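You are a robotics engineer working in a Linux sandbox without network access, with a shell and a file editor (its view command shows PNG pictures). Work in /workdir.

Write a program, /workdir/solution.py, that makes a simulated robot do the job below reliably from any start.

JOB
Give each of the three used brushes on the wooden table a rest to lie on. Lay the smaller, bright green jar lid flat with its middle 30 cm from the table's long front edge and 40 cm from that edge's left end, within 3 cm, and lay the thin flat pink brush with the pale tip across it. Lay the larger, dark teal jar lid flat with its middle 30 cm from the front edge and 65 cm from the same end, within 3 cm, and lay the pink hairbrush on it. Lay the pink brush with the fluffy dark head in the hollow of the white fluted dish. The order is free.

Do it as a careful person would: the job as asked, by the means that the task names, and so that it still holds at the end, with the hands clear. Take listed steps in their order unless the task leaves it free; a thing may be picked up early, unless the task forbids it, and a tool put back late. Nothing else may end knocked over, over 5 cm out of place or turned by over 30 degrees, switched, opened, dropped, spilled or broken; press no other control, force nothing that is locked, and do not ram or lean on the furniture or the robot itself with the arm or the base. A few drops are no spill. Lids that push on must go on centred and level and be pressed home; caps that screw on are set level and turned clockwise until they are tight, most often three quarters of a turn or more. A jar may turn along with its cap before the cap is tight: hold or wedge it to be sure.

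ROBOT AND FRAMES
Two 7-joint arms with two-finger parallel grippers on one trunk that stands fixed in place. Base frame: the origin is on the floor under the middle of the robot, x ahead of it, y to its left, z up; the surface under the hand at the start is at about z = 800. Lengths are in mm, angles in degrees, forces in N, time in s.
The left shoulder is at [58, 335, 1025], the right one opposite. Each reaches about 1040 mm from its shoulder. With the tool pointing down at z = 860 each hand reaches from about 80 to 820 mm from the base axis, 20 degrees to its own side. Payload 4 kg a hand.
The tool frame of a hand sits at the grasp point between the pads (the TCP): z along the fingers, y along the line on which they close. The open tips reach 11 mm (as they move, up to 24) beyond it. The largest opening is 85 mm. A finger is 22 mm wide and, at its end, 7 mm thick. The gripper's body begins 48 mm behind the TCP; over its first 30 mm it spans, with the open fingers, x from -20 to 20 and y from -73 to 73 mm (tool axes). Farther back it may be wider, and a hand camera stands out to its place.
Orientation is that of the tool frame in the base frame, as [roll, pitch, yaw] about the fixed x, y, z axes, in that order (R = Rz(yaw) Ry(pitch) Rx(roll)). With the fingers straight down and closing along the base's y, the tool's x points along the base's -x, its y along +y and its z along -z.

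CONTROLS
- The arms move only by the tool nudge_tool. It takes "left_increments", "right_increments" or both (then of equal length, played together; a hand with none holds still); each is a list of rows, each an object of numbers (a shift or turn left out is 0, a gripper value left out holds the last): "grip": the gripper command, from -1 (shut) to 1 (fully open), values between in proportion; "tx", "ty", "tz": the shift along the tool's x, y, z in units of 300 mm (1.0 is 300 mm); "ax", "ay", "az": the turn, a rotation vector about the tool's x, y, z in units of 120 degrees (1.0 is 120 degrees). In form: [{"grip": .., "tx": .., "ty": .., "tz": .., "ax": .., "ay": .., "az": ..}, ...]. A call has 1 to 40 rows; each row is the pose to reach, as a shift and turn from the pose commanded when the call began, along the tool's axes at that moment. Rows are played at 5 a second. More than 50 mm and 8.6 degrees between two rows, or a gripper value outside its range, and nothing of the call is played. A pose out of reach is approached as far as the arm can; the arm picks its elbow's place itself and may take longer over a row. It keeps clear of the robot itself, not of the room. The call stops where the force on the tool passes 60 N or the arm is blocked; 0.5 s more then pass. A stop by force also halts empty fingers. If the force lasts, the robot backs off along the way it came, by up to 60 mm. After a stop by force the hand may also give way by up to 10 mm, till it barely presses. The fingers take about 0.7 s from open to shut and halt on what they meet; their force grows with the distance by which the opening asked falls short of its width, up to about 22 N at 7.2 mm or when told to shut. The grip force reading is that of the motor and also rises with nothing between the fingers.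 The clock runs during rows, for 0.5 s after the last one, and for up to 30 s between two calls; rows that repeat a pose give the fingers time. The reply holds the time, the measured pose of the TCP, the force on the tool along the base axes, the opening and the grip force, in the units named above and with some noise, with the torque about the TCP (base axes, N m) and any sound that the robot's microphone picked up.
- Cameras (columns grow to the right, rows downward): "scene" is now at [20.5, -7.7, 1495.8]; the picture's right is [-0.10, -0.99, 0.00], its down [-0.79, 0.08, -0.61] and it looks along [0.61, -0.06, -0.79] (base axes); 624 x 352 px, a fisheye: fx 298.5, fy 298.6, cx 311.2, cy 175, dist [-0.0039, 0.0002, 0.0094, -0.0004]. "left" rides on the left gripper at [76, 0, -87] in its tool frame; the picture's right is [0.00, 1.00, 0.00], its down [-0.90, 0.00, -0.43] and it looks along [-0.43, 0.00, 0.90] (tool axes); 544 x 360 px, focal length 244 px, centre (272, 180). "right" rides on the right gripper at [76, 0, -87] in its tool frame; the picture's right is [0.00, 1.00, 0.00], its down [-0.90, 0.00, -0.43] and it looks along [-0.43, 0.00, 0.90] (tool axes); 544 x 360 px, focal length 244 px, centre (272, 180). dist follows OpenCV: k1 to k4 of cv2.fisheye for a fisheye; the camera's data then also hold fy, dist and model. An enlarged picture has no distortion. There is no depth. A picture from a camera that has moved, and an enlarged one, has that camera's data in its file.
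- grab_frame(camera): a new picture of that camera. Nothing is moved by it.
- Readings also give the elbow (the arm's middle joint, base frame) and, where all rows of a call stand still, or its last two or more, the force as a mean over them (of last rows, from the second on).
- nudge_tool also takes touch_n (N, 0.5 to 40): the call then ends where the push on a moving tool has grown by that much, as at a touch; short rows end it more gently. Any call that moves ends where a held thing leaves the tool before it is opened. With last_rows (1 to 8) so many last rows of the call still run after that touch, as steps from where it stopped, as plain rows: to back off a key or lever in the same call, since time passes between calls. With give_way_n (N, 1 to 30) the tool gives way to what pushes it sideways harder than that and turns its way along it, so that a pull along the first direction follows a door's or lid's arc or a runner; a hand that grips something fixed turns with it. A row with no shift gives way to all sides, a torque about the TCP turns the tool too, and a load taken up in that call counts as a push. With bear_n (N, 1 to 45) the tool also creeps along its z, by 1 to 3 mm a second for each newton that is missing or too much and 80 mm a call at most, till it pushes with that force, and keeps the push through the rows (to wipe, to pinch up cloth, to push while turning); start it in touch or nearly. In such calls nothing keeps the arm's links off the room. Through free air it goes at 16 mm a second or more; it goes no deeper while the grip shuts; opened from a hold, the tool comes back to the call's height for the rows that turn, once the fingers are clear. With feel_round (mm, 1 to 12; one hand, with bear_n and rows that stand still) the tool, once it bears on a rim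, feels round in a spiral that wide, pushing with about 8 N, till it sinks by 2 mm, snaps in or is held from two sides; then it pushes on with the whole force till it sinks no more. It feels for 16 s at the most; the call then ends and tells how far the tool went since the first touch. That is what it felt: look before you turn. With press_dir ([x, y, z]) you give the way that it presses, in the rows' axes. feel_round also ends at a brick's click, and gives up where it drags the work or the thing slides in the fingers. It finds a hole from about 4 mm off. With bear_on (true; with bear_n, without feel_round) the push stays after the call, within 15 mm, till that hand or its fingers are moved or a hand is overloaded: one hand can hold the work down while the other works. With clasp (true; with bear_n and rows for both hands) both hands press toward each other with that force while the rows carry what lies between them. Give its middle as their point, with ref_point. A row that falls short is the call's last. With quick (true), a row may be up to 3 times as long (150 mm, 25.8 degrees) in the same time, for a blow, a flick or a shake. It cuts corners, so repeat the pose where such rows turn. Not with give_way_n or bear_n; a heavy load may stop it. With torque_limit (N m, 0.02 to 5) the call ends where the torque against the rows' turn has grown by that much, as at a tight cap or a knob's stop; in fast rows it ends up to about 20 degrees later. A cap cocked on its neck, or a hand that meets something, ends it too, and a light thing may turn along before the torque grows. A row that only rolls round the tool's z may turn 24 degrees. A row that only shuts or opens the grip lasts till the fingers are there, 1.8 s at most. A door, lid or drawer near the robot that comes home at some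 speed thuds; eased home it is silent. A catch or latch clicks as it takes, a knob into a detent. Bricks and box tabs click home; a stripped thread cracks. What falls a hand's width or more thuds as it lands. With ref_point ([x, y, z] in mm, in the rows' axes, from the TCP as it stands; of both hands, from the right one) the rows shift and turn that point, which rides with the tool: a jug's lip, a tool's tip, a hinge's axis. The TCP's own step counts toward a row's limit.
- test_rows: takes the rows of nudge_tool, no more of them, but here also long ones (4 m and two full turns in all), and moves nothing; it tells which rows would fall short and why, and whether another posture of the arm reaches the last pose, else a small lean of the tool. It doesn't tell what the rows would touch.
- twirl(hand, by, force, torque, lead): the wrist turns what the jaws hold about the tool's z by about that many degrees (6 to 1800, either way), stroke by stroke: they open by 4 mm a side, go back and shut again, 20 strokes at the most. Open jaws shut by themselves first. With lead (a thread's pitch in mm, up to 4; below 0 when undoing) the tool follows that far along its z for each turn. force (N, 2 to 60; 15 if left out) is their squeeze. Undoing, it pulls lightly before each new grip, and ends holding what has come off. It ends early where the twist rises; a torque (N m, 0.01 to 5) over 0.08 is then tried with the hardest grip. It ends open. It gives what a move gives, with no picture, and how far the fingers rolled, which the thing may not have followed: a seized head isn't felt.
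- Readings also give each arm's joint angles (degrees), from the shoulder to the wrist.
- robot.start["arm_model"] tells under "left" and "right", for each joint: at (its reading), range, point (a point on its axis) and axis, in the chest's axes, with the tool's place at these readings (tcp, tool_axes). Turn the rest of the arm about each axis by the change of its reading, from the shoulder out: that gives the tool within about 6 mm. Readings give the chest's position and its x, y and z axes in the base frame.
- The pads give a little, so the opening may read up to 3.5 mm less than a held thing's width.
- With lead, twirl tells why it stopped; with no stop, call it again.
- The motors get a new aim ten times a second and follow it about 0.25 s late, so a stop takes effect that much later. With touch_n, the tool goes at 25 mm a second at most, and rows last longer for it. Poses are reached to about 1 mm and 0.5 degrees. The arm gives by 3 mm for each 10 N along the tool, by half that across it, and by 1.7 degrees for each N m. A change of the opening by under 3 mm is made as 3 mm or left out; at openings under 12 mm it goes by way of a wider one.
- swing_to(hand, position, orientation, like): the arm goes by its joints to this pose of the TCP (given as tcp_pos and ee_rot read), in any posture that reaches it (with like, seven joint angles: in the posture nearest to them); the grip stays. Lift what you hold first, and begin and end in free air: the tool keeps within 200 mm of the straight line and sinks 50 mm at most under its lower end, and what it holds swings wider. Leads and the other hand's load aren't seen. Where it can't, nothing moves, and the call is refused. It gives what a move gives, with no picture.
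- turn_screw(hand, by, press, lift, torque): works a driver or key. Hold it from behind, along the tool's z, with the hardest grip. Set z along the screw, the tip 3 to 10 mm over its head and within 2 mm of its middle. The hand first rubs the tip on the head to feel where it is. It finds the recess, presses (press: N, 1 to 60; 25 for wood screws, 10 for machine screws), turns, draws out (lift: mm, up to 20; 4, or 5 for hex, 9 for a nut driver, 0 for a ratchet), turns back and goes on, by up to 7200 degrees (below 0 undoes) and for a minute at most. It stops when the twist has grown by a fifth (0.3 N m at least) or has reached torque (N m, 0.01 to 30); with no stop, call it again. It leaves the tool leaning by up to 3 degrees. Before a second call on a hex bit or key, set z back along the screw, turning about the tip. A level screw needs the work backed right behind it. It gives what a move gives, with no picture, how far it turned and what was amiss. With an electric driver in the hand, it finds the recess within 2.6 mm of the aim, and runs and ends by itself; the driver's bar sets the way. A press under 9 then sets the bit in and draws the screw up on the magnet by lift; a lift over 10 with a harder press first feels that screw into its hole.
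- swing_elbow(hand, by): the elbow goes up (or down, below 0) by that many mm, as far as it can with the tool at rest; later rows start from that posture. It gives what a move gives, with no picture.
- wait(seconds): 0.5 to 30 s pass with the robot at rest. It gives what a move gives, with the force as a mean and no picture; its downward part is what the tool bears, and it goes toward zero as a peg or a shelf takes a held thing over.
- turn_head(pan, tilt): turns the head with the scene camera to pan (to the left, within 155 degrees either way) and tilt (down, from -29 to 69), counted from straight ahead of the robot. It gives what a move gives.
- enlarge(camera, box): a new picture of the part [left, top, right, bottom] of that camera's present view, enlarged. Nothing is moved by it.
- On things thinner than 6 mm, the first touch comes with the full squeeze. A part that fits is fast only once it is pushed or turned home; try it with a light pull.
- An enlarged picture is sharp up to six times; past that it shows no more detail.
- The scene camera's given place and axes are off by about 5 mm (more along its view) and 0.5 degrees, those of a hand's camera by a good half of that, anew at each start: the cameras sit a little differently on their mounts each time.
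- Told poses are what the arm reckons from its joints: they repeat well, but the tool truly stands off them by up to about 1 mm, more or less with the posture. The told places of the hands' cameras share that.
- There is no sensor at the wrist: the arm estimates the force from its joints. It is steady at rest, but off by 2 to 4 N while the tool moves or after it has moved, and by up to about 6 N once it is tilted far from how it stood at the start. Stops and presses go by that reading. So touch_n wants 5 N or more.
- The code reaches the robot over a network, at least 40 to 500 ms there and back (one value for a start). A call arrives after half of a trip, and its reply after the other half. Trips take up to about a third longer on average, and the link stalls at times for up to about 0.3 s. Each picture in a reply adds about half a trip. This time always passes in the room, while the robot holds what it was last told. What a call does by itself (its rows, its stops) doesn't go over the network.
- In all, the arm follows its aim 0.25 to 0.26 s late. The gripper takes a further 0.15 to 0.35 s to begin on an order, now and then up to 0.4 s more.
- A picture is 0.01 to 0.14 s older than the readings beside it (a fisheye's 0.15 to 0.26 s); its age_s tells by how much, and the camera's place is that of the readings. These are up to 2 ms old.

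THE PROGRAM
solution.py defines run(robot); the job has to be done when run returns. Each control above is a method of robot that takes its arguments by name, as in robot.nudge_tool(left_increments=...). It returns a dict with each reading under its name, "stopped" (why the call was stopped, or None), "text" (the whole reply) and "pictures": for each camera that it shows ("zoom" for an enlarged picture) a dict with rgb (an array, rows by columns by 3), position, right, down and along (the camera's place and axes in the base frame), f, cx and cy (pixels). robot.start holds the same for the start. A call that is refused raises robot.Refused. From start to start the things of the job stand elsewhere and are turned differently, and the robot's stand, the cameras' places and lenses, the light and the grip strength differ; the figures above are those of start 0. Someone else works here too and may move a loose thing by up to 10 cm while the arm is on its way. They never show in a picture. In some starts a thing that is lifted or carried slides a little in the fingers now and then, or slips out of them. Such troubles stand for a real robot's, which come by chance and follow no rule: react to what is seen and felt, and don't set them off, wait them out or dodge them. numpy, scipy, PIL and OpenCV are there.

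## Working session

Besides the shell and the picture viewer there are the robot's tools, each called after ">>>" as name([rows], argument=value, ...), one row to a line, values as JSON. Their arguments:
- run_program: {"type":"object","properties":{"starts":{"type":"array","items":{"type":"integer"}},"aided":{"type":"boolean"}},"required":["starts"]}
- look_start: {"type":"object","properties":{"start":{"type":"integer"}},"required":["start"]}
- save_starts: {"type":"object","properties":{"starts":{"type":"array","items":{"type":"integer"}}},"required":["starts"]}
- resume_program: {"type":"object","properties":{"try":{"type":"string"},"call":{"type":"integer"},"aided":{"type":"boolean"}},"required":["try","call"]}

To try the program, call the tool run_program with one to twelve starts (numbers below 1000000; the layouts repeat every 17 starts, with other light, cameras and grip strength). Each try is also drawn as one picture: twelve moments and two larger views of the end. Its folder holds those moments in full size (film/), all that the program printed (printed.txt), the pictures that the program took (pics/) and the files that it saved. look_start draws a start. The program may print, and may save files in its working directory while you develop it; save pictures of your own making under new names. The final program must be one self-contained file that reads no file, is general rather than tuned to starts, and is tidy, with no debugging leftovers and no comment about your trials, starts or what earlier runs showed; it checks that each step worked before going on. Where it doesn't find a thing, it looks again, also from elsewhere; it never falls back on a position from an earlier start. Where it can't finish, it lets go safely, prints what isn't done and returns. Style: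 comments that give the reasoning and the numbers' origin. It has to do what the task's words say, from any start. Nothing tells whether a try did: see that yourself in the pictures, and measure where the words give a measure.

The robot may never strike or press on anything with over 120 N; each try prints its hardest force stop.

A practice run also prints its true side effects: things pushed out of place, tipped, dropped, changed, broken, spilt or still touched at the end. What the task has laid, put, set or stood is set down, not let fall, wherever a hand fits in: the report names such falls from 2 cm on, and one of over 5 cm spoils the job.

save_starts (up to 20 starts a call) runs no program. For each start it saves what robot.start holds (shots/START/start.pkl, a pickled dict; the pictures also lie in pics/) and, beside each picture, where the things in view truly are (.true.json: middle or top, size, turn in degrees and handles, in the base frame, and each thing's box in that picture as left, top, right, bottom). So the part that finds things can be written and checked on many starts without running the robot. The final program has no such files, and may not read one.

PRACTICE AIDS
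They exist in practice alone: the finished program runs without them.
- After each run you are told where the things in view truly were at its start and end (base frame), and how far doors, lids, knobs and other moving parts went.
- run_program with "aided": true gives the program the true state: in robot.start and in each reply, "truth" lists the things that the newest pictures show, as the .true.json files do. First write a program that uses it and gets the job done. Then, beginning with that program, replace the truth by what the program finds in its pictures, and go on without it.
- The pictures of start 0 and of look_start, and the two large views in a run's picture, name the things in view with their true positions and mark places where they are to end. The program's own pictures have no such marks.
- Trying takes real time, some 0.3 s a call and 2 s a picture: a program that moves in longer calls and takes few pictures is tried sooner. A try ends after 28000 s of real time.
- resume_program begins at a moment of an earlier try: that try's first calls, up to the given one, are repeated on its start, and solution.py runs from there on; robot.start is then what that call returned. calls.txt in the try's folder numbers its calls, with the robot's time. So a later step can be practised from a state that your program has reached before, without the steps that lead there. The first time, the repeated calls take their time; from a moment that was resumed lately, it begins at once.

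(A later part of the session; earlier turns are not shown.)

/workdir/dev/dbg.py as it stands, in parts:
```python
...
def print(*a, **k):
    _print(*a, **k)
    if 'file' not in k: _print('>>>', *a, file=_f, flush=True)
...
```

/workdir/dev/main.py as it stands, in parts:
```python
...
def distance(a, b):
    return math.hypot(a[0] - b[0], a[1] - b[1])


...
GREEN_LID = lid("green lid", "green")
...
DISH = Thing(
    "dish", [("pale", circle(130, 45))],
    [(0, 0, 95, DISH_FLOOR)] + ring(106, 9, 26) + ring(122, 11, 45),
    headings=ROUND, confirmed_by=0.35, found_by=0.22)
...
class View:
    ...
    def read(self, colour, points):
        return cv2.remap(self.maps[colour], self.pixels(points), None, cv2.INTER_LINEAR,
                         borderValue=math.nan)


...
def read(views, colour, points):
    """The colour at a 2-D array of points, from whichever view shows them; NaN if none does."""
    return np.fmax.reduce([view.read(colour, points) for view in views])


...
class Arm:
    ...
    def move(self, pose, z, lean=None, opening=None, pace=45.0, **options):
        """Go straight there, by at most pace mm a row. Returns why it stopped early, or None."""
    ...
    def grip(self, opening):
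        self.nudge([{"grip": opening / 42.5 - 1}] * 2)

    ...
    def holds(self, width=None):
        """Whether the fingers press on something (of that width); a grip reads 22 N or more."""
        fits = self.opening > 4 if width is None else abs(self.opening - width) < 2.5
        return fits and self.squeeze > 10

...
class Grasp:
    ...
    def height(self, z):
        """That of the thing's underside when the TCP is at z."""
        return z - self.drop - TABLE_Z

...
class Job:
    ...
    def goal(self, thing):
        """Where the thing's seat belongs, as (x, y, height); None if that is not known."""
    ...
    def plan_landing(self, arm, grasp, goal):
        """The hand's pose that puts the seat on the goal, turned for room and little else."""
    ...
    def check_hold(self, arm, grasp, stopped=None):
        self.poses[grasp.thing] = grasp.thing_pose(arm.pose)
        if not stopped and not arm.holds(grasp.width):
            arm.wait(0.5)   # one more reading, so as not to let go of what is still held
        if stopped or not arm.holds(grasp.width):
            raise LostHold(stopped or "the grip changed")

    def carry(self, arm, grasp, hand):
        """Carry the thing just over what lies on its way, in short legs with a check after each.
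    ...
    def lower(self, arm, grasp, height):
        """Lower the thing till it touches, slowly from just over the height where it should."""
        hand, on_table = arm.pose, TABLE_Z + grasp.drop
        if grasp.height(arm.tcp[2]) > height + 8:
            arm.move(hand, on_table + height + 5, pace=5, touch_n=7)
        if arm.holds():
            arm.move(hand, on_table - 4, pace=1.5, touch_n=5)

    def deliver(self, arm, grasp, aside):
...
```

>>> run_program(starts=[103,111,110,15,101,120,121,122,123,124])

```text
start 103: the program ran to its end; ended at 203 s after 132 calls; force stops 0; side effects: none; picture: runs/012_start103/film.png
truly, at the start (base frame, mm): lid middle [580.0, 214.0, 805.0], turned -90.0 degrees; wooden table top [885.0, -100.0, 800.0], turned -90.0 degrees; flat mask brush middle [457.0, 161.0, 804.0], turned 104.0 degrees; lid middle [770.0, -336.0, 805.0], turned -90.0 degrees; hairbrush middle [541.0, -36.0, 820.0], turned -90.0 degrees; makeup brush middle [430.0, -86.0, 816.0], turned -90.0 degrees; dish top [494.0, -489.0, 807.0], turned -72.0 degrees; pie dish middle [494.0, -489.0, 822.0], turned -72.0 degrees; comb middle [470.0, 384.0, 802.0], turned 0.0 degrees
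truly, at the end (base frame, mm): lid middle [672.0, 152.0, 805.0], turned -90.0 degrees; flat mask brush middle [673.0, 150.0, 813.0], turned 104.0 degrees; lid middle [675.0, -100.0, 805.0], turned -90.0 degrees; hairbrush middle [672.0, -88.0, 829.0], turned -75.0 degrees; makeup brush middle [494.0, -490.0, 823.0], turned -89.0 degrees; dish top [494.0, -489.0, 807.0], turned -72.0 degrees; pie dish middle [494.0, -489.0, 822.0], turned -72.0 degrees; comb middle [470.0, 384.0, 802.0], turned 0.0 degrees
The hairbrush is not between the fingers; looking for it again.
Done: both lids are on their spots and each brush is on its rest.

start 111: the program ran to its end; ended at 203 s after 130 calls; force stops 0; side effects: none; picture: runs/012_start111/film.png
truly, at the start (base frame, mm): lid middle [497.0, 270.0, 805.0], turned -90.0 degrees; wooden table top [835.0, -100.0, 800.0], turned -90.0 degrees; flat mask brush middle [356.0, 231.0, 804.0], turned 112.0 degrees; lid middle [687.0, -280.0, 805.0], turned -90.0 degrees; hairbrush middle [458.0, 20.0, 820.0], turned -90.0 degrees; makeup brush middle [347.0, -30.0, 816.0], turned -90.0 degrees; dish top [432.0, -310.0, 807.0], turned 73.0 degrees; pie dish middle [432.0, -310.0, 822.0], turned 73.0 degrees; comb middle [387.0, 440.0, 802.0], turned 0.0 degrees; clay mask jar middle [739.0, 92.0, 825.0], turned -121.0 degrees
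truly, at the end (base frame, mm): lid middle [623.0, 149.0, 805.0], turned -90.0 degrees; wooden table top [835.0, -100.0, 800.0], turned -90.0 degrees; flat mask brush middle [625.0, 147.0, 813.0], turned 110.0 degrees; lid middle [624.0, -101.0, 805.0], turned -110.0 degrees; hairbrush middle [633.0, -88.0, 829.0], turned -120.0 degrees; makeup brush middle [431.0, -311.0, 823.0], turned -90.0 degrees; dish top [432.0, -310.0, 807.0], turned 73.0 degrees; comb middle [387.0, 440.0, 802.0], turned 0.0 degrees; pie dish middle [432.0, -310.0, 822.0], turned 73.0 degrees
The flat brush is not between the fingers; looking for it again.
Done: both lids are on their spots and each brush is on its rest.

start 110: the program ran to its end; ended at 221 s after 128 calls; force stops 0; side effects: none; picture: runs/012_start110/film.png
truly, at the start (base frame, mm): lid middle [530.0, 146.0, 805.0], turned -90.0 degrees; wooden table top [835.0, -150.0, 800.0], turned -90.0 degrees; flat mask brush middle [403.0, 121.0, 804.0], turned 93.0 degrees; lid middle [720.0, -404.0, 805.0], turned -90.0 degrees; hairbrush middle [487.0, -120.0, 820.0], turned -112.0 degrees; makeup brush middle [380.0, -154.0, 816.0], turned -90.0 degrees; dish top [466.0, -579.0, 807.0], turned 62.0 degrees; pie dish middle [466.0, -579.0, 822.0], turned 62.0 degrees; clay mask jar middle [790.0, -24.0, 825.0], turned -90.0 degrees; comb middle [420.0, 316.0, 802.0], turned 0.0 degrees; face cream jar middle [800.0, -184.0, 825.0], turned -90.0 degrees
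truly, at the end (base frame, mm): lid middle [620.0, 98.0, 805.0], turned -90.0 degrees; wooden table top [835.0, -150.0, 800.0], turned -90.0 degrees; flat mask brush middle [620.0, 95.0, 813.0], turned 92.0 degrees; lid middle [619.0, -154.0, 805.0], turned -91.0 degrees; hairbrush middle [624.0, -142.0, 829.0], turned -111.0 degrees; makeup brush middle [465.0, -580.0, 823.0], turned -89.0 degrees; dish top [466.0, -579.0, 807.0], turned 62.0 degrees; pie dish middle [466.0, -579.0, 822.0], turned 62.0 degrees; comb middle [420.0, 316.0, 802.0], turned 0.0 degrees
Done: both lids are on their spots and each brush is on its rest.

start 15: the program ran to its end; ended at 205 s after 126 calls; force stops 0; side effects: none; picture: runs/012_start15/film.png
truly, at the start (base frame, mm): lid middle [530.0, 239.0, 805.0], turned -90.0 degrees; wooden table top [835.0, -50.0, 800.0], turned -90.0 degrees; flat mask brush middle [400.0, 189.0, 804.0], turned -90.0 degrees; lid middle [720.0, -311.0, 805.0], turned -90.0 degrees; hairbrush middle [491.0, -11.0, 820.0], turned -90.0 degrees; makeup brush middle [369.0, -51.0, 816.0], turned -73.0 degrees; dish top [444.0, -513.0, 807.0], turned 58.0 degrees; pie dish middle [444.0, -513.0, 822.0], turned 58.0 degrees; comb middle [420.0, 409.0, 802.0], turned 0.0 degrees; face cream jar middle [767.0, -104.0, 825.0], turned 171.0 degrees
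truly, at the end (base frame, mm): lid middle [621.0, 201.0, 805.0], turned -90.0 degrees; wooden table top [835.0, -50.0, 800.0], turned -90.0 degrees; flat mask brush middle [621.0, 200.0, 813.0], turned -90.0 degrees; lid middle [623.0, -48.0, 805.0], turned -85.0 degrees; hairbrush middle [623.0, -38.0, 829.0], turned -90.0 degrees; makeup brush middle [445.0, -515.0, 823.0], turned -73.0 degrees; dish top [444.0, -513.0, 807.0], turned 58.0 degrees; pie dish middle [444.0, -513.0, 822.0], turned 58.0 degrees; comb middle [420.0, 409.0, 802.0], turned 0.0 degrees
Done: both lids are on their spots and each brush is on its rest.

start 101: the program ran to its end; ended at 200 s after 127 calls; force stops 0; side effects: none; picture: runs/012_start101/film.png
truly, at the start (base frame, mm): lid middle [580.0, 173.0, 805.0], turned -90.0 degrees; flat mask brush middle [450.0, 123.0, 804.0], turned -90.0 degrees; lid middle [770.0, -377.0, 805.0], turned -90.0 degrees; hairbrush middle [544.0, -145.0, 820.0], turned 108.0 degrees; makeup brush middle [430.0, -127.0, 816.0], turned -90.0 degrees; dish top [525.0, -493.0, 807.0], turned -158.0 degrees; pie dish middle [525.0, -493.0, 822.0], turned -158.0 degrees; comb middle [470.0, 343.0, 802.0], turned 0.0 degrees
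truly, at the end (base frame, mm): lid middle [671.0, 101.0, 805.0], turned -90.0 degrees; flat mask brush middle [671.0, 100.0, 813.0], turned -90.0 degrees; lid middle [673.0, -149.0, 805.0], turned -90.0 degrees; hairbrush middle [678.0, -162.0, 829.0], turned 108.0 degrees; makeup brush middle [525.0, -494.0, 823.0], turned -90.0 degrees; dish top [525.0, -493.0, 807.0], turned -158.0 degrees; pie dish middle [525.0, -493.0, 822.0], turned -158.0 degrees; comb middle [470.0, 343.0, 802.0], turned 0.0 degrees
Done: both lids are on their spots and each brush is on its rest.

start 120: the program ran to its end; ended at 276 s after 181 calls; force stops 0; side effects: none; picture: runs/012_start120/film.png
truly, at the start (base frame, mm): lid middle [580.0, 214.0, 805.0], turned -90.0 degrees; wooden table top [885.0, -100.0, 800.0], turned -90.0 degrees; flat mask brush middle [457.0, 161.0, 804.0], turned 104.0 degrees; lid middle [770.0, -336.0, 805.0], turned -90.0 degrees; hairbrush middle [541.0, -36.0, 820.0], turned -90.0 degrees; makeup brush middle [430.0, -86.0, 816.0], turned -90.0 degrees; dish top [494.0, -489.0, 807.0], turned -72.0 degrees; pie dish middle [494.0, -489.0, 822.0], turned -72.0 degrees; comb middle [470.0, 384.0, 802.0], turned 0.0 degrees
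truly, at the end (base frame, mm): lid middle [673.0, 154.0, 805.0], turned -90.0 degrees; flat mask brush middle [675.0, 149.0, 813.0], turned 105.0 degrees; lid middle [676.0, -94.0, 805.0], turned -102.0 degrees; hairbrush middle [678.0, -81.0, 829.0], turned -96.0 degrees; makeup brush middle [492.0, -486.0, 823.0], turned -89.0 degrees; dish top [494.0, -489.0, 807.0], turned -72.0 degrees; pie dish middle [494.0, -489.0, 822.0], turned -72.0 degrees; comb middle [470.0, 384.0, 802.0], turned 0.0 degrees
The hairbrush is not between the fingers; looking for it again.
Lost the hold on the hairbrush (stopped in row 4 (right hand): the held thing left the tool; the commanded pose is now the measured one); taking it up anew.
Done: both lids are on their spots and each brush is on its rest.

start 121: the program ran to its end; ended at 198 s after 128 calls; force stops 0; side effects: none; picture: runs/012_start121/film.png
truly, at the start (base frame, mm): lid middle [495.0, 320.0, 805.0], turned -90.0 degrees; wooden table top [835.0, -50.0, 800.0], turned -90.0 degrees; flat mask brush middle [360.0, 285.0, 804.0], turned 72.0 degrees; lid middle [685.0, -230.0, 805.0], turned -90.0 degrees; hairbrush middle [456.0, 70.0, 820.0], turned -90.0 degrees; makeup brush middle [345.0, 20.0, 816.0], turned -90.0 degrees; dish top [452.0, -355.0, 807.0], turned -142.0 degrees; pie dish middle [452.0, -355.0, 822.0], turned -142.0 degrees; comb middle [385.0, 490.0, 802.0], turned 0.0 degrees; clay mask jar middle [755.0, 150.0, 825.0], turned -90.0 degrees
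truly, at the end (base frame, mm): lid middle [625.0, 202.0, 805.0], turned -90.0 degrees; flat mask brush middle [626.0, 199.0, 813.0], turned 72.0 degrees; lid middle [628.0, -48.0, 805.0], turned -91.0 degrees; hairbrush middle [629.0, -35.0, 829.0], turned -90.0 degrees; makeup brush middle [451.0, -357.0, 823.0], turned -89.0 degrees; dish top [452.0, -355.0, 807.0], turned -142.0 degrees; comb middle [385.0, 490.0, 802.0], turned 0.0 degrees; pie dish middle [452.0, -355.0, 822.0], turned -142.0 degrees
Done: both lids are on their spots and each brush is on its rest.

start 122: the program ran to its end; ended at 190 s after 124 calls; force stops 0; side effects: none; picture: runs/012_start122/film.png
truly, at the start (base frame, mm): lid middle [530.0, 180.0, 805.0], turned -90.0 degrees; flat mask brush middle [400.0, 130.0, 804.0], turned -90.0 degrees; lid middle [720.0, -370.0, 805.0], turned -90.0 degrees; hairbrush middle [491.0, -70.0, 820.0], turned -90.0 degrees; makeup brush middle [395.0, -104.0, 816.0], turned -85.0 degrees; dish top [455.0, -448.0, 807.0], turned 80.0 degrees; comb middle [420.0, 350.0, 802.0], turned 0.0 degrees; pie dish middle [455.0, -448.0, 822.0], turned 80.0 degrees; clay mask jar middle [769.0, 15.0, 825.0], turned 95.0 degrees
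truly, at the end (base frame, mm): lid middle [618.0, 154.0, 805.0], turned -90.0 degrees; flat mask brush middle [618.0, 153.0, 813.0], turned -90.0 degrees; lid middle [618.0, -96.0, 805.0], turned -90.0 degrees; hairbrush middle [618.0, -84.0, 829.0], turned -90.0 degrees; makeup brush middle [455.0, -448.0, 823.0], turned -85.0 degrees; dish top [455.0, -448.0, 807.0], turned 80.0 degrees; pie dish middle [455.0, -448.0, 822.0], turned 80.0 degrees; comb middle [420.0, 350.0, 802.0], turned 0.0 degrees
Done: both lids are on their spots and each brush is on its rest.

start 123: the program ran to its end; ended at 194 s after 126 calls; force stops 0; side effects: none; picture: runs/012_start123/film.png
truly, at the start (base frame, mm): lid middle [530.0, 196.0, 805.0], turned -90.0 degrees; wooden table top [835.0, -100.0, 800.0], turned -90.0 degrees; flat mask brush middle [400.0, 146.0, 804.0], turned -90.0 degrees; lid middle [720.0, -354.0, 805.0], turned -90.0 degrees; hairbrush middle [491.0, -54.0, 820.0], turned -90.0 degrees; makeup brush middle [380.0, -104.0, 816.0], turned -90.0 degrees; dish top [455.0, -416.0, 807.0], turned 64.0 degrees; pie dish middle [455.0, -416.0, 822.0], turned 64.0 degrees; face cream jar middle [775.0, -138.0, 825.0], turned 112.0 degrees; comb middle [420.0, 366.0, 802.0], turned 0.0 degrees; clay mask jar middle [764.0, 12.0, 825.0], turned 77.0 degrees
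truly, at the end (base frame, mm): lid middle [623.0, 151.0, 805.0], turned -91.0 degrees; wooden table top [835.0, -100.0, 800.0], turned -90.0 degrees; flat mask brush middle [624.0, 151.0, 813.0], turned -90.0 degrees; lid middle [626.0, -99.0, 805.0], turned -90.0 degrees; hairbrush middle [628.0, -89.0, 829.0], turned -94.0 degrees; makeup brush middle [456.0, -414.0, 823.0], turned -90.0 degrees; dish top [455.0, -416.0, 807.0], turned 64.0 degrees; pie dish middle [455.0, -416.0, 822.0], turned 64.0 degrees; comb middle [420.0, 366.0, 802.0], turned 0.0 degrees
Done: both lids are on their spots and each brush is on its rest.

start 124: the program ran to its end; ended at 222 s after 128 calls; force stops 0; side effects: none; picture: runs/012_start124/film.png
truly, at the start (base frame, mm): lid middle [497.0, 270.0, 805.0], turned -90.0 degrees; wooden table top [835.0, -100.0, 800.0], turned -90.0 degrees; flat mask brush middle [367.0, 220.0, 804.0], turned -90.0 degrees; lid middle [687.0, -280.0, 805.0], turned -90.0 degrees; hairbrush middle [458.0, 20.0, 820.0], turned -90.0 degrees; makeup brush middle [347.0, -30.0, 816.0], turned -90.0 degrees; dish top [458.0, -415.0, 807.0], turned -112.0 degrees; pie dish middle [458.0, -415.0, 822.0], turned -112.0 degrees; comb middle [387.0, 440.0, 802.0], turned 0.0 degrees; clay mask jar middle [757.0, 100.0, 825.0], turned -90.0 degrees
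truly, at the end (base frame, mm): lid middle [623.0, 150.0, 805.0], turned -90.0 degrees; wooden table top [835.0, -100.0, 800.0], turned -90.0 degrees; flat mask brush middle [623.0, 149.0, 813.0], turned -90.0 degrees; lid middle [624.0, -99.0, 805.0], turned -90.0 degrees; hairbrush middle [627.0, -86.0, 829.0], turned -100.0 degrees; makeup brush middle [459.0, -415.0, 823.0], turned -89.0 degrees; dish top [458.0, -415.0, 807.0], turned -112.0 degrees; comb middle [387.0, 440.0, 802.0], turned 0.0 degrees; pie dish middle [458.0, -415.0, 822.0], turned -112.0 degrees
Done: both lids are on their spots and each brush is on its rest.
```

```bash
cd /workdir; cat > dev/show.sh <<'E'
#!/bin/sh
# compact view of a debug log
sed -e 's/\[-\?180.0, -\?0.0, /[/' -e 's/\[-\?180.0, /[/' -e 's/ F \[[^]]*\]//' -e 's/ j \[[^]]*\]//' -e 's/stopped in row \([0-9]*\) ([a-z]* hand): \(.\{24\}\).*/STOP\1 \2/' -e 's/\.0\([],]\)/\1/g' -e 's/      fit/  fit/' runs/$1/debug.txt | awk -v a=$2 -v b=$3 '/^[0-9]/{n=$1} n>=a && n<=b' | cut -c1-130
E
chmod +x dev/show.sh; dev/show.sh 012_start120 42 135
```

```text
42 t76 right 2  [538.6, -57.4, 899.9] [91] w 85.3 0.0 
43 t80 right 17 7 [538.7, -57.3, 820.5] [91] w 85.3 0.0 
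44 grab_frame right
  fit hairbrush reach 160 h 0 [539.2, 49.2, 270.8] moved 85 q 0.63 seen 0.59
>>> The hairbrush is not between the fingers; looking for it again.
45 t82 right 5  [538.9, -57.6, 900.1] [91] w 85.3 0.1 
46 t83 right 2  [538.8, -57.5, 899.9] [90] w 85.3 0.1 
47 grab_frame right
  fit hairbrush reach 160 h 0 [538.2, 49.8, 271.4] moved 85 q 0.83 seen 0.65
  fit teal lid reach 20 h 0 [675.6, -93.7, 0.2] moved 1 q 0.86 seen 0.77
  fit fluffy brush reach 20 h 0 [429.8, -85, 270.1] moved 4 q 0.87 seen 0.58
48 t85 right 3  [538.8, 28.5, 899.7] [92] w 85.3 0.0 
49 grab_frame right
  fit hairbrush reach 160 h 0 [539.5, 49, 271] moved 1 q 0.85 seen 0.90
50 t86 right 2  [539.8, 26.5, 899.9] [91] w 85.3 0.0 
51 t90 right 17 7 [539.9, 26.6, 820.6] [91] w 85.3 0.1 
52 grab_frame right
  fit hairbrush reach 160 h 0 [539.5, 50.2, 270.3] moved 1 q 0.78 seen 0.73
53 t93 right 2  [539.6, 26.9, 819.9] [91] w 62.4 21.6 
54 t94 right 2  [539.3, 27.3, 831.8] [91] w 62.4 21.2 
55 t96 right 4  [574.2, -5.3, 832.3] [91] w 62.4 22.2 
56 t97 right 2  [573, -5.2, 841.8] [91] w 62.4 21.5 
57 t98 right 4  [608.2, -37.5, 841.2] [91] w 62.4 21.5 
58 t100 right 4  [641.3, -69.7, 842] [91] w 48.1 2.5 STOP4 the held thing left the 
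>>> Lost the hold on the hairbrush (STOP4 the held thing left the 
59 t102 right 2  [641.1, -69.7, 841.7] [91] w 84.8 0.1 
60 t103 right 4  [641.4, -69.5, 900.6] [91] w 84.8 0.0 
61 t104 right 2  [640.8, -69.6, 899.2] [91] w 84.8 0.0 
62 grab_frame right
  fit teal lid reach 160 h 0 [694.1, -100.7, 0] moved 20 q 0.98 seen 0.90
  fit hairbrush reach 160 h 0 [620.4, -59, 264.2] moved 23 q 0.83 seen 0.92
63 t106 right 2  [622.5, -34.4, 900] [84] w 84.8 0.0 
64 grab_frame right
  fit hairbrush reach 160 h 0 [620.9, -59.5, 264.2] moved 1 q 0.81 seen 1.00
  fit teal lid reach 20 h 0 [694.1, -100.7, 0] moved 0 q 0.96 seen 0.73
65 t108 right 2  [623.8, -34.7, 900.2] [84] w 54.8 0.1 
66 t112 right 16 7 [623, -34.7, 826.1] [84] w 54.8 0.1 
67 grab_frame right
  fit hairbrush reach 160 h 0 [620.4, -60, 263.7] moved 1 q 0.93 seen 0.48
68 t114 right 2  [623.1, -34.5, 825.7] [84] w 26.7 22.4 
69 t116 right 3  [623.4, -34.2, 847.6] [84] w 25.9 21.8 
70 t117 right 3  [588.7, -21.9, 846.9] [84] w 25.9 21.9 
71 t118 right 3 8 [588.5, -21.7, 837.8] [84] w 25.7 21.5 
72 t119 right 3  [553.7, -9.2, 837.1] [84] w 25.7 21.1 
73 grab_frame right
  fit hairbrush reach 30 h 12 [551.7, -34.3, 264.9] moved 1 q 0.99 seen 0.24
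74 t121 right 2  [553.8, -9.1, 837.8] [84] w 25.7 21.5 
75 t122 right 3 7 [553.9, -9.1, 830.8] [84] w 25.1 22.2 
76 t124 right 8 5 [553.8, -9.1, 825.1] [84] w 25.1 21.1 STOP8 the force on the tool ch
77 t126 right 2  [553.8, -9.1, 825.1] [84] w 55.1 0.1 
78 t127 right 5  [553.9, -8.8, 900.3] [84] w 55.1 0.1 
79 t129 right 2  [554.2, -8.9, 899.3] [84] w 85.3 0.1 
80 grab_frame right
  fit teal lid reach 160 h 0 [694.9, -100.2, 0] moved 1 q 0.77 seen 0.56
  fit hairbrush reach 160 h 0 [550.8, -37, 264.5] moved 3 q 0.81 seen 1.00
81 t131 right 5  [694.4, -101, 900] [65] w 85.3 0.1 
82 grab_frame right
  fit teal lid reach 160 h 0 [694.1, -101.7, 0] moved 2 q 1.00 seen 1.00
83 t133 right 2  [694.3, -100.8, 900.2] [65] w 85.3 0.0 
84 t137 right 18 7 [694.5, -102.5, 817] [65] w 85.3 0.2 
85 grab_frame right
  fit teal lid reach 160 h 0 [694.1, -101.7, 0] moved 0 q 0.99 seen 1.00
86 t140 right 2  [694.5, -102.4, 817.3] [65] w 70.7 22.2 
87 t141 right 2  [693.9, -102, 829.1] [65] w 70.7 22.2 
88 t142 right 4  [675.7, -95.6, 829.9] [45] w 70.7 21.7 
89 grab_frame right
  fit teal lid reach 30 h 13 [675.7, -95.6, -20.1] moved 0 q 0.96 seen 0.71
90 t143 right 2  [674.8, -94.6, 828.5] [45] w 70.7 21.3 
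91 t144 right 3 7 [675.2, -94.6, 822.6] [45] w 70.7 22.3 
92 t146 right 8 5 [675.5, -94.2, 818] [45] w 70.7 21.6 STOP6 the force on the tool ch
93 t148 right 2  [675.5, -94.2, 818] [45] w 85.3 0.1 
94 t150 right 6  [675, -94.2, 900.2] [45] w 85.3 0.1 
95 t151 right 2  [675.2, -94.4, 899.1] [45] w 85.3 0.1 
96 grab_frame right
  fit teal lid reach 160 h 0 [675.5, -94.7, -20.1] moved 0 q 0.98 seen 1.00
97 t153 right 6  [549, -59, 900.7] [84] w 85.3 0.1 
98 grab_frame right
  fit hairbrush reach 160 h 0 [550.8, -36.7, 264.5] moved 0 q 0.85 seen 0.90
  fit teal lid reach 20 h 0 [675.5, -92, -20.1] moved 3 q 0.92 seen 0.92
99 t155 right 2  [549.2, -57.9, 899.3] [85] w 85.3 0.1 
100 t159 right 17 7 [548, -58.5, 820] [85] w 85.3 0.0 
101 grab_frame right
  fit hairbrush reach 160 h 0 [551, -36.7, 264.5] moved 0 q 0.77 seen 0.74
102 t162 right 2  [548, -58.7, 820.3] [84] w 62.9 21.8 
103 t163 right 3  [548.5, -58.7, 841.5] [84] w 62.9 21.7 
104 t164 right 4  [589.8, -72.4, 842] [84] w 62.9 21.7 
105 t166 right 4  [632.7, -86.6, 841] [85] w 62.9 21.9 
106 t167 right 4  [674.2, -99.7, 841.5] [85] w 62.9 21.6 
107 grab_frame right
  fit hairbrush reach 30 h 21 [676.8, -75.3, 264.6] moved 3 q 0.75 seen 0.55
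  fit teal lid reach 160 h 0 [675.5, -93.2, -20.1] moved 1 q 0.36 seen 0.90
108 t168 right 2  [674.9, -103.1, 841.8] [84] w 62.9 21.8 
109 t170 right 3 7 [674.7, -103.3, 833.8] [85] w 62.9 21.3 
110 t172 right 13 5 [675.4, -103.5, 829.6] [179, 0, 84] w 62.9 21.8 STOP7 the force on the tool ch
111 t173 right 2  [674.6, -103.5, 829.7] [84] w 85.3 0.1 
112 t175 right 5  [674.9, -104.1, 900] [84] w 85.3 0.1 
113 t176 right 2  [673.9, -103.3, 899.9] [84] w 85.3 0.1 
114 grab_frame right
  fit teal lid reach 160 h 0 [675.8, -93.7, -20.1] moved 1 q 0.38 seen 1.00
  fit hairbrush reach 160 h 10 [676.5, -80.8, 264.5] moved 2 q 0.83 seen 0.89
115 t180 right 14  [491, -487, 1020.9] [-20] w 85.3 0.0 
116 grab_frame right
  fit dish reach 160 h 0 [490.2, -487.8, 0] moved 1 q 0.54 seen 0.88
117 t183 right 11  [429.7, -84.7, 898.7] [-90] w 85.3 0.0 
118 grab_frame right
  fit fluffy brush reach 160 h 0 [428.2, -84, 270.7] moved 2 q 0.86 seen 1.00
119 t185 right 2  [427.9, -84.1, 900] [-89] w 44.3 0.1 
120 t189 right 16 7 [428.1, -84.8, 826.4] [-89] w 44.3 0.1 
121 grab_frame right
  fit fluffy brush reach 160 h 0 [428.8, -84.5, 270.4] moved 1 q 0.80 seen 0.96
122 t191 right 2  [428.4, -84.5, 826.5] [-89] w 14.0 21.7 
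123 t192 right 2  [428.7, -84.5, 837.6] [-89] w 14.0 21.2 
124 t194 right 4  [436.5, -142.6, 837.9] [-89] w 14.0 22.0 
125 t195 right 4  [446.5, -198.9, 838.1] [-89] w 14.0 21.6 
126 t197 right 4  [446.5, -200.7, 883] [-89] w 14.0 21.5 
127 t198 right 4  [454.5, -257.1, 883.1] [-89] w 14.0 21.8 
128 t199 right 4  [464, -314.5, 882.6] [-89] w 14.0 22.1 
129 t201 right 4  [472.3, -373.3, 883.3] [-90] w 14.0 21.7 
130 t202 right 4  [481.2, -430.1, 883.2] [-89] w 14.0 21.4 
131 t204 right 4  [490, -488.1, 882.8] [-89] w 14.0 21.7 
132 grab_frame right
  fit fluffy brush reach 30 h 57 [487, -488.8, 270.8] moved 3 q 0.71 seen 0.57
  fit dish reach 160 h 0 [491.5, -485.8, 0] moved 2 q 0.54 seen 0.47
133 t205 right 2  [491.9, -484.1, 882.6] [-89] w 14.0 21.2 
134 t208 right 10 7 [491.6, -483.7, 838.4] [-89] w 14.0 22.2 
135 t209 right 12 5 [492.6, -483.9, 833.8] [-89] w 14.0 21.9 STOP6 the force on the tool ch
```

```bash
cd /workdir; cat > dev/land.py <<'E'
import sys,re,glob,collections
import numpy as np
A=collections.defaultdict(list)
for d in sys.argv[1:]:
    base=None; last=None
    for l in open(d+'/debug.txt'):
        m=re.match(r'\d+ t\d+ (\w+) \d+ (\d*) ?(\[.*?\]) (\[.*?\]) F (\[.*?\]) w (\S+) (\S+)',l)
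        if not m: continue
        p=eval(m.group(3)); w=float(m.group(6)); f=float(m.group(7))
        if f>10:
            if base is None: base=p[2]; w0=w
            if m.group(2)=='5': A['lid' if w>69 else 'hair' if w>20 else 'fluffy' if w>13 else 'flat'].append((round(p[2]-base,1),round(w-w0,1),d[5:]))
        else: base=None
for k,v in A.items():
    v.sort(); print(k,len(v),'median',np.median([x[0] for x in v]),v[:2],v[-3:], 'dw',min(x[1] for x in v),max(x[1] for x in v))
E
python3 dev/land.py runs/009* runs/01[012]_*; cat runs/006_start6/printed.txt | grep -i "slid\|slip\|lost\|left the" | head
```

```text
lid 71 median 0.0 [(-0.5, 0.0, '011_start104'), (-0.4, 0.0, '010_start6')] [(0.5, 0.0, '011_start100'), (0.7, 0.0, '012_start120'), (1.5, -0.4, '012_start101')] dw -1.0 0.0
hair 36 median 9.4 [(-0.6, -1.6, '012_start120'), (8.6, 0.0, '010_start4')] [(9.6, 0.0, '010_start13'), (9.6, 0.0, '010_start15'), (10.6, -1.9, '012_start15')] dw -1.9 0.0
fluffy 35 median 7.1 [(6.7, 0.0, '009_start0'), (6.8, 0.0, '010_start1')] [(7.7, 0.0, '012_start123'), (8.8, 0.0, '011_start107'), (10.9, 0.0, '011_start103')] dw 0.0 0.4
flat 35 median 9.4 [(9.0, 0.0, '010_start14'), (9.0, 0.0, '011_start111')] [(12.1, 0.0, '011_start104'), (12.2, 0.0, '012_start111'), (12.6, 0.0, '009_start0')] dw 0.0 0.0
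0 22 0.0 36.0 [444.0, -7.0, 820.0] -87.0 3 [798.0, 842.0] expected [481.   5.] stopped in row 1 (right hand): the held thing left the tool; the comma
5 -25 0.0 35.4 [477.0, -2.0, 820.0] -98.0 3 [798.0, 842.0] expected [441.   5.] stopped in row 1 (right hand): the held thing left the tool; the comma
6 -25 0.0 33.2 [477.0, -5.0, 820.0] -98.0 3 [798.0, 842.0] expected [481.   5.] stopped in row 1 (right hand): the held thing left the tool; the comma
8 45 44.0 1.5 [447.0, 5.0, 820.0] -85.0 3 [798.0, 842.0] expected [481.   5.] stopped in row 2 (right hand): the held thing left the tool; the comma
```

```bash
cd /workdir; for r in 009_start0 011_start104 012_start111; do dev/show.sh $r 0 999 | grep -B5 -A7 "w 12.* STOP" | grep -v "grab_frame\|fit green" | cut -c1-100; echo; done;  dev/show.sh 012_start15 44 56;  dev/show.sh 011_start107 0 999 | grep -B6 -A1 "w 1[34].* STOP"
```

```text
  fit flat brush reach 30 h 22 [620.8, 153, 269.8] moved 1 q 0.93 seen 0.57
104 t169 left 2  [620, 155.6, 847.2] [-90] w 12.1 22.0 
105 t170 left 3 7 [620.2, 155.8, 840.3] [-90] w 12.1 21.6 
106 t172 left 14 5 [620.1, 155.4, 839.1] [-90] w 12.1 21.8 STOP5 the force on the tool ch
107 t173 left 2  [620.1, 155.5, 839.1] [-90] w 41.9 0.2 
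108 t175 left 5  [619.8, 155.1, 900.4] [-90] w 41.9 0.1 
109 t177 left 2  [620.4, 155.3, 899.6] [-90] w 85.1 0.1 
  fit flat brush reach 160 h 10 [619.6, 154.9, 270.4] moved 0 q 0.98 seen 1.00
111 t181 left 14  [350.1, 600.6, 1060] [-60] w 85.1 0.0 

  fit flat brush reach 30 h 21 [621.6, 203.6, 71.4] moved 1 q 0.99 seen 0.49
106 t157 left 2  [621.2, 202.8, 848.5] [-108] w 12.1 43.6 
107 t158 left 3 7 [620.7, 202.6, 840] [-108] w 12.1 42.9 
108 t160 left 14 5 [621, 202.6, 838.8] [-108] w 12.1 43.4 STOP5 the force on the tool ch
109 t161 left 2  [621, 202.5, 838.8] [-108] w 41.9 0.1 
110 t163 left 5  [620.5, 202.2, 899.8] [-108] w 41.9 0.0 
111 t164 left 2  [621.8, 202.3, 899.5] [-108] w 85.1 0.0 
  fit flat brush reach 160 h 10 [620.4, 203.2, 71.9] moved 1 q 0.97 seen 1.00
113 t168 left 13  [349, 599.9, 1059.8] [-60] w 85.1 0.1 

  fit flat brush reach 30 h 21 [622.7, 149.4, 108.7] moved 1 q 0.98 seen 0.49
120 t189 left 2  [622.9, 148.6, 847.4] [-70] w 12.0 30.3 
121 t190 left 3 7 [622.6, 148.8, 840.5] [-70] w 12.0 31.3 
122 t192 left 14 5 [623.5, 148, 838.2] [-70] w 12.0 30.5 STOP5 the force on the tool ch
123 t194 left 2  [623.5, 148, 838.2] [-70] w 42.0 0.0 
124 t195 left 5  [623, 148, 900] [-70] w 42.0 0.1 
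125 t197 left 2  [624.2, 148, 899.6] [-70] w 85.2 0.0 
  fit flat brush reach 160 h 10 [623.4, 148.7, 109.8] moved 1 q 0.97 seen 1.00
127 t201 left 14  [350.5, 601, 1059.4] [-60] w 85.2 0.1 

44 grab_frame right
  fit hairbrush reach 160 h 0 [489.8, -11.8, 270.2] moved 0 q 0.84 seen 0.59
45 t82 right 2  [489.9, -33.5, 820.6] [90] w 62.7 31.4 
46 t84 right 3  [490.2, -33.7, 840.9] [90] w 62.7 31.6 
47 t85 right 4  [534.4, -41.2, 840.9] [90] w 62.7 30.7 
48 t87 right 4  [578.7, -48.2, 842.1] [90] w 60.8 25.0 
49 t88 right 4  [623.8, -55.6, 841.4] [90] w 60.8 31.5 
50 grab_frame right
  fit hairbrush reach 30 h 21 [622.8, -35.4, 270.9] moved 2 q 0.81 seen 0.32
  fit teal lid reach 160 h 0 [622.1, -47, 0.3] moved 2 q 0.44 seen 0.85
51 t90 right 2  [622.9, -53.2, 841.6] [90] w 60.8 31.4 
52 t91 right 3 7 [622.6, -53.3, 834.9] [90] w 60.8 30.8 
53 t93 right 14 5 [622.8, -52.9, 831.2] [90] w 60.8 31.1 STOP7 the force on the tool ch
54 t95 right 2  [622.8, -52.9, 831.2] [90] w 85.1 0.0 
55 t97 right 5  [621.7, -52.9, 900.1] [90] w 85.1 0.1 
56 t98 right 2  [622.8, -52.9, 899.5] [90] w 85.1 0.0 
64 t123 right 4  [457.8, -414.7, 882.8] [-90] w 14.0 42.4 
65 grab_frame right
  fit fluffy brush reach 30 h 57 [456, -414.4, 271.1] moved 2 q 0.61 seen 0.60
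  fit dish reach 160 h 0 [456, -413.8, 0] moved 2 q 0.74 seen 0.46
66 t125 right 2  [456.2, -414.1, 883.9] [-90] w 14.0 41.7 
67 t128 right 11 7 [456.2, -414.1, 836.8] [-90] w 14.0 41.8 
68 t130 right 11 5 [456.5, -413.6, 835.3] [-90] w 14.0 41.6 STOP5 the force on the tool ch
69 t132 right 2  [456.6, -413.6, 835.1] [-90] w 44.5 0.0 
```

```bash
cd /workdir/dev; python3 - <<'E'
s=open('main.py').read()
def rep(a,b,n=1):
    global s
    assert s.count(a)==n,(a,s.count(a))
    s=s.replace(a,b)
rep('''        if arm.holds():
            arm.move(hand, on_table - 4, pace=1.5, touch_n=5)
''','''        for _ in range(2):      # the force reading can jump as the arm starts, like a touch
            if arm.holds() and grasp.height(arm.tcp[2]) > height + 1.5:
                arm.move(hand, on_table - 4, pace=1.5, touch_n=5)
''')
open('main.py','w').write(s)
E
cat > inject.py <<'E'


# ======== development fault injection (not part of the final program)
_deliver = Job.deliver
_done = set()
def _scenario(job):
    # told apart by the dish's place, since the program does not know its start number
    table = SCENARIOS
    return min(table, key=lambda row: distance(row[0], job.poses[DISH]) + distance(row[1], job.spots[GREEN_LID]))[2:]
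def _inject(self, arm, grasp, aside):
    name, d = _scenario(self)
    if grasp.thing.name == name and not _done:
        _done.add(1)
        hand = self.plan_landing(arm, grasp, self.goal(grasp.thing))
        share = 1 - d / distance(hand, arm.pose)
        self.carry(arm, grasp, arm.pose + (hand - arm.pose) * share)
        print('INJECT drop', name, d, 'from height %.0f' % grasp.height(arm.tcp[2]))
        arm.grip(85)
        self.check_hold(arm, grasp)
    return _deliver(self, arm, grasp, aside)
Job.deliver = _inject
SCENARIOS = [
    ((495, -374), (620, 150), 'fluffy brush', 175),   # 0
    ((494, -489), (670, 150), 'fluffy brush', 150),   # 1
    ((452, -355), (620, 200), 'fluffy brush', 130),   # 2
    ((455, -448), (620, 150), 'fluffy brush', 110),   # 3
    ((455, -416), (620, 150), 'fluffy brush', 85),    # 4
    ((388, -403), (570, 100), 'fluffy brush', 55),    # 6
]
E
cat > build.sh <<'E'
#!/bin/sh
cd /workdir
case "$1" in clean) cp dev/main.py solution.py;; inject) cat dev/main.py dev/dbg.py dev/inject.py > solution.py;; *) cat dev/main.py dev/dbg.py > solution.py;; esac
E
./build.sh inject
```

```text
(no output)
```

>>> run_program(starts=[0,1,2,3,4,6], aided=true)

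```text
start 0: the program ran to its end; ended at 231 s after 142 calls; force stops 0; side effects: none; picture: runs/013_start0/film.png
truly, at the start (base frame, mm): lid middle [530.0, 299.0, 805.0], turned -90.0 degrees; wooden table top [835.0, -100.0, 800.0], turned -90.0 degrees; flat mask brush middle [400.0, 249.0, 804.0], turned -90.0 degrees; lid middle [720.0, -251.0, 805.0], turned -90.0 degrees; hairbrush middle [491.0, 49.0, 820.0], turned -90.0 degrees; makeup brush middle [363.0, -43.0, 816.0], turned 93.0 degrees; dish top [495.0, -374.0, 807.0], turned 87.0 degrees; pie dish middle [495.0, -374.0, 822.0], turned 87.0 degrees; comb middle [420.0, 469.0, 802.0], turned 0.0 degrees; clay mask jar middle [776.0, 148.0, 825.0], turned 84.0 degrees
truly, at the end (base frame, mm): lid middle [622.0, 153.0, 805.0], turned -90.0 degrees; wooden table top [835.0, -100.0, 800.0], turned -90.0 degrees; flat mask brush middle [623.0, 153.0, 813.0], turned -80.0 degrees; lid middle [621.0, -97.0, 805.0], turned -90.0 degrees; hairbrush middle [622.0, -81.0, 829.0], turned -90.0 degrees; makeup brush middle [492.0, -370.0, 820.0], turned 69.0 degrees; dish top [495.0, -374.0, 807.0], turned 87.0 degrees; comb middle [420.0, 469.0, 802.0], turned 0.0 degrees; pie dish middle [495.0, -374.0, 822.0], turned 87.0 degrees
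INJECT drop fluffy brush 175 from height 57
Lost the hold on the fluffy brush (the grip changed); taking it up anew.
Done: both lids are on their spots and each brush is on its rest.

start 1: the program ran to its end; ended at 284 s after 176 calls; force stops 0; side effects: none; picture: runs/013_start1/film.png
truly, at the start (base frame, mm): lid middle [580.0, 214.0, 805.0], turned -90.0 degrees; wooden table top [885.0, -100.0, 800.0], turned -90.0 degrees; flat mask brush middle [457.0, 161.0, 804.0], turned 104.0 degrees; lid middle [770.0, -336.0, 805.0], turned -90.0 degrees; hairbrush middle [541.0, -36.0, 820.0], turned -90.0 degrees; makeup brush middle [430.0, -86.0, 816.0], turned -90.0 degrees; dish top [494.0, -489.0, 807.0], turned -72.0 degrees; pie dish middle [494.0, -489.0, 822.0], turned -72.0 degrees; comb middle [470.0, 384.0, 802.0], turned 0.0 degrees; face cream jar middle [820.0, -84.0, 825.0], turned 174.0 degrees
truly, at the end (base frame, mm): lid middle [667.0, 150.0, 805.0], turned -90.0 degrees; flat mask brush middle [668.0, 144.0, 813.0], turned 104.0 degrees; lid middle [667.0, -99.0, 805.0], turned -91.0 degrees; hairbrush middle [667.0, -85.0, 829.0], turned -88.0 degrees; makeup brush middle [500.0, -484.0, 821.0], turned -95.0 degrees; dish top [494.0, -489.0, 807.0], turned -72.0 degrees; pie dish middle [494.0, -489.0, 822.0], turned -72.0 degrees; comb middle [470.0, 384.0, 802.0], turned 0.0 degrees
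INJECT drop fluffy brush 150 from height 57
Lost the hold on the fluffy brush (the grip changed); taking it up anew.
Something is in the way of the fluffy brush; taking it back.
The fluffy brush is not between the fingers; looking for it again.
Done: both lids are on their spots and each brush is on its rest.

start 2: the program ran to its end; ended at 235 s after 143 calls; force stops 0; side effects: none; picture: runs/013_start2/film.png
truly, at the start (base frame, mm): lid middle [495.0, 320.0, 805.0], turned -90.0 degrees; wooden table top [835.0, -50.0, 800.0], turned -90.0 degrees; flat mask brush middle [360.0, 285.0, 804.0], turned 72.0 degrees; lid middle [685.0, -230.0, 805.0], turned -90.0 degrees; hairbrush middle [456.0, 70.0, 820.0], turned -90.0 degrees; makeup brush middle [345.0, 20.0, 816.0], turned -90.0 degrees; dish top [452.0, -355.0, 807.0], turned -142.0 degrees; pie dish middle [452.0, -355.0, 822.0], turned -142.0 degrees; comb middle [385.0, 490.0, 802.0], turned 0.0 degrees; clay mask jar middle [755.0, 150.0, 825.0], turned -90.0 degrees; face cream jar middle [780.0, -25.0, 825.0], turned -34.0 degrees
truly, at the end (base frame, mm): lid middle [621.0, 203.0, 805.0], turned -90.0 degrees; flat mask brush middle [620.0, 201.0, 813.0], turned 73.0 degrees; lid middle [623.0, -48.0, 805.0], turned -90.0 degrees; hairbrush middle [623.0, -34.0, 829.0], turned -90.0 degrees; makeup brush middle [453.0, -362.0, 823.0], turned -93.0 degrees; dish top [452.0, -355.0, 807.0], turned -142.0 degrees; comb middle [385.0, 490.0, 802.0], turned 0.0 degrees; pie dish middle [452.0, -355.0, 822.0], turned -142.0 degrees
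INJECT drop fluffy brush 130 from height 57
Lost the hold on the fluffy brush (the grip changed); taking it up anew.
Done: both lids are on their spots and each brush is on its rest.

start 3: the program ran to its end; ended at 215 s after 136 calls; force stops 0; side effects: none; picture: runs/013_start3/film.png
truly, at the start (base frame, mm): lid middle [530.0, 180.0, 805.0], turned -90.0 degrees; wooden table top [835.0, -100.0, 800.0], turned -90.0 degrees; flat mask brush middle [400.0, 130.0, 804.0], turned -90.0 degrees; lid middle [720.0, -370.0, 805.0], turned -90.0 degrees; hairbrush middle [491.0, -70.0, 820.0], turned -90.0 degrees; makeup brush middle [395.0, -104.0, 816.0], turned -85.0 degrees; dish top [455.0, -448.0, 807.0], turned 80.0 degrees; pie dish middle [455.0, -448.0, 822.0], turned 80.0 degrees; comb middle [420.0, 350.0, 802.0], turned 0.0 degrees; clay mask jar middle [769.0, 15.0, 825.0], turned 95.0 degrees
truly, at the end (base frame, mm): lid middle [624.0, 151.0, 805.0], turned -90.0 degrees; flat mask brush middle [626.0, 149.0, 813.0], turned -99.0 degrees; lid middle [626.0, -99.0, 805.0], turned -89.0 degrees; hairbrush middle [627.0, -85.0, 829.0], turned -90.0 degrees; makeup brush middle [455.0, -441.0, 823.0], turned -85.0 degrees; dish top [455.0, -448.0, 807.0], turned 80.0 degrees; pie dish middle [455.0, -448.0, 822.0], turned 80.0 degrees; comb middle [420.0, 350.0, 802.0], turned 0.0 degrees
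INJECT drop fluffy brush 110 from height 57
Lost the hold on the fluffy brush (the grip changed); taking it up anew.
Done: both lids are on their spots and each brush is on its rest.

start 4: the program ran to its end; ended at 210 s after 136 calls; force stops 0; side effects: none; picture: runs/013_start4/film.png
truly, at the start (base frame, mm): lid middle [530.0, 196.0, 805.0], turned -90.0 degrees; wooden table top [835.0, -100.0, 800.0], turned -90.0 degrees; flat mask brush middle [400.0, 146.0, 804.0], turned -90.0 degrees; lid middle [720.0, -354.0, 805.0], turned -90.0 degrees; hairbrush middle [491.0, -54.0, 820.0], turned -90.0 degrees; makeup brush middle [380.0, -104.0, 816.0], turned -90.0 degrees; dish top [455.0, -416.0, 807.0], turned 64.0 degrees; pie dish middle [455.0, -416.0, 822.0], turned 64.0 degrees; comb middle [420.0, 366.0, 802.0], turned 0.0 degrees; clay mask jar middle [764.0, 12.0, 825.0], turned 77.0 degrees
truly, at the end (base frame, mm): lid middle [622.0, 150.0, 805.0], turned -90.0 degrees; wooden table top [835.0, -100.0, 800.0], turned -90.0 degrees; flat mask brush middle [623.0, 148.0, 813.0], turned -90.0 degrees; lid middle [622.0, -101.0, 805.0], turned -100.0 degrees; hairbrush middle [622.0, -87.0, 829.0], turned -90.0 degrees; makeup brush middle [453.0, -410.0, 823.0], turned -88.0 degrees; dish top [455.0, -416.0, 807.0], turned 64.0 degrees; pie dish middle [455.0, -416.0, 822.0], turned 64.0 degrees; comb middle [420.0, 366.0, 802.0], turned 0.0 degrees
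INJECT drop fluffy brush 85 from height 57
Lost the hold on the fluffy brush (the grip changed); taking it up anew.
Done: both lids are on their spots and each brush is on its rest.

start 6: the program ran to its end; ended at 301 s after 152 calls; force stops 0; side effects: none; picture: runs/013_start6/film.png
truly, at the start (base frame, mm): lid middle [480.0, 255.0, 805.0], turned -90.0 degrees; wooden table top [785.0, -150.0, 800.0], turned -90.0 degrees; flat mask brush middle [340.0, 203.0, 804.0], turned -153.0 degrees; lid middle [670.0, -295.0, 805.0], turned -90.0 degrees; hairbrush middle [441.0, 5.0, 820.0], turned -90.0 degrees; makeup brush middle [311.0, -35.0, 816.0], turned -85.0 degrees; dish top [388.0, -403.0, 807.0], turned 84.0 degrees; pie dish middle [388.0, -403.0, 822.0], turned 84.0 degrees; comb middle [370.0, 425.0, 802.0], turned 0.0 degrees; clay mask jar middle [740.0, 85.0, 825.0], turned -90.0 degrees; face cream jar middle [711.0, -51.0, 825.0], turned 101.0 degrees
truly, at the end (base frame, mm): lid middle [569.0, 100.0, 805.0], turned -92.0 degrees; wooden table top [785.0, -150.0, 800.0], turned -90.0 degrees; flat mask brush middle [572.0, 102.0, 813.0], turned -152.0 degrees; lid middle [569.0, -149.0, 805.0], turned -90.0 degrees; hairbrush middle [569.0, -137.0, 829.0], turned -90.0 degrees; makeup brush middle [387.0, -400.0, 823.0], turned -84.0 degrees; dish top [388.0, -403.0, 807.0], turned 84.0 degrees; comb middle [370.0, 425.0, 802.0], turned 0.0 degrees; pie dish middle [388.0, -403.0, 822.0], turned 84.0 degrees
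INJECT drop fluffy brush 55 from height 56
Lost the hold on the fluffy brush (the grip changed); taking it up anew.
Lost the hold on the green lid (stopped in row 4 (left hand): the held thing left the tool; the commanded pose is now the measured one); taking it up anew.
Done: both lids are on their spots and each brush is on its rest.
```

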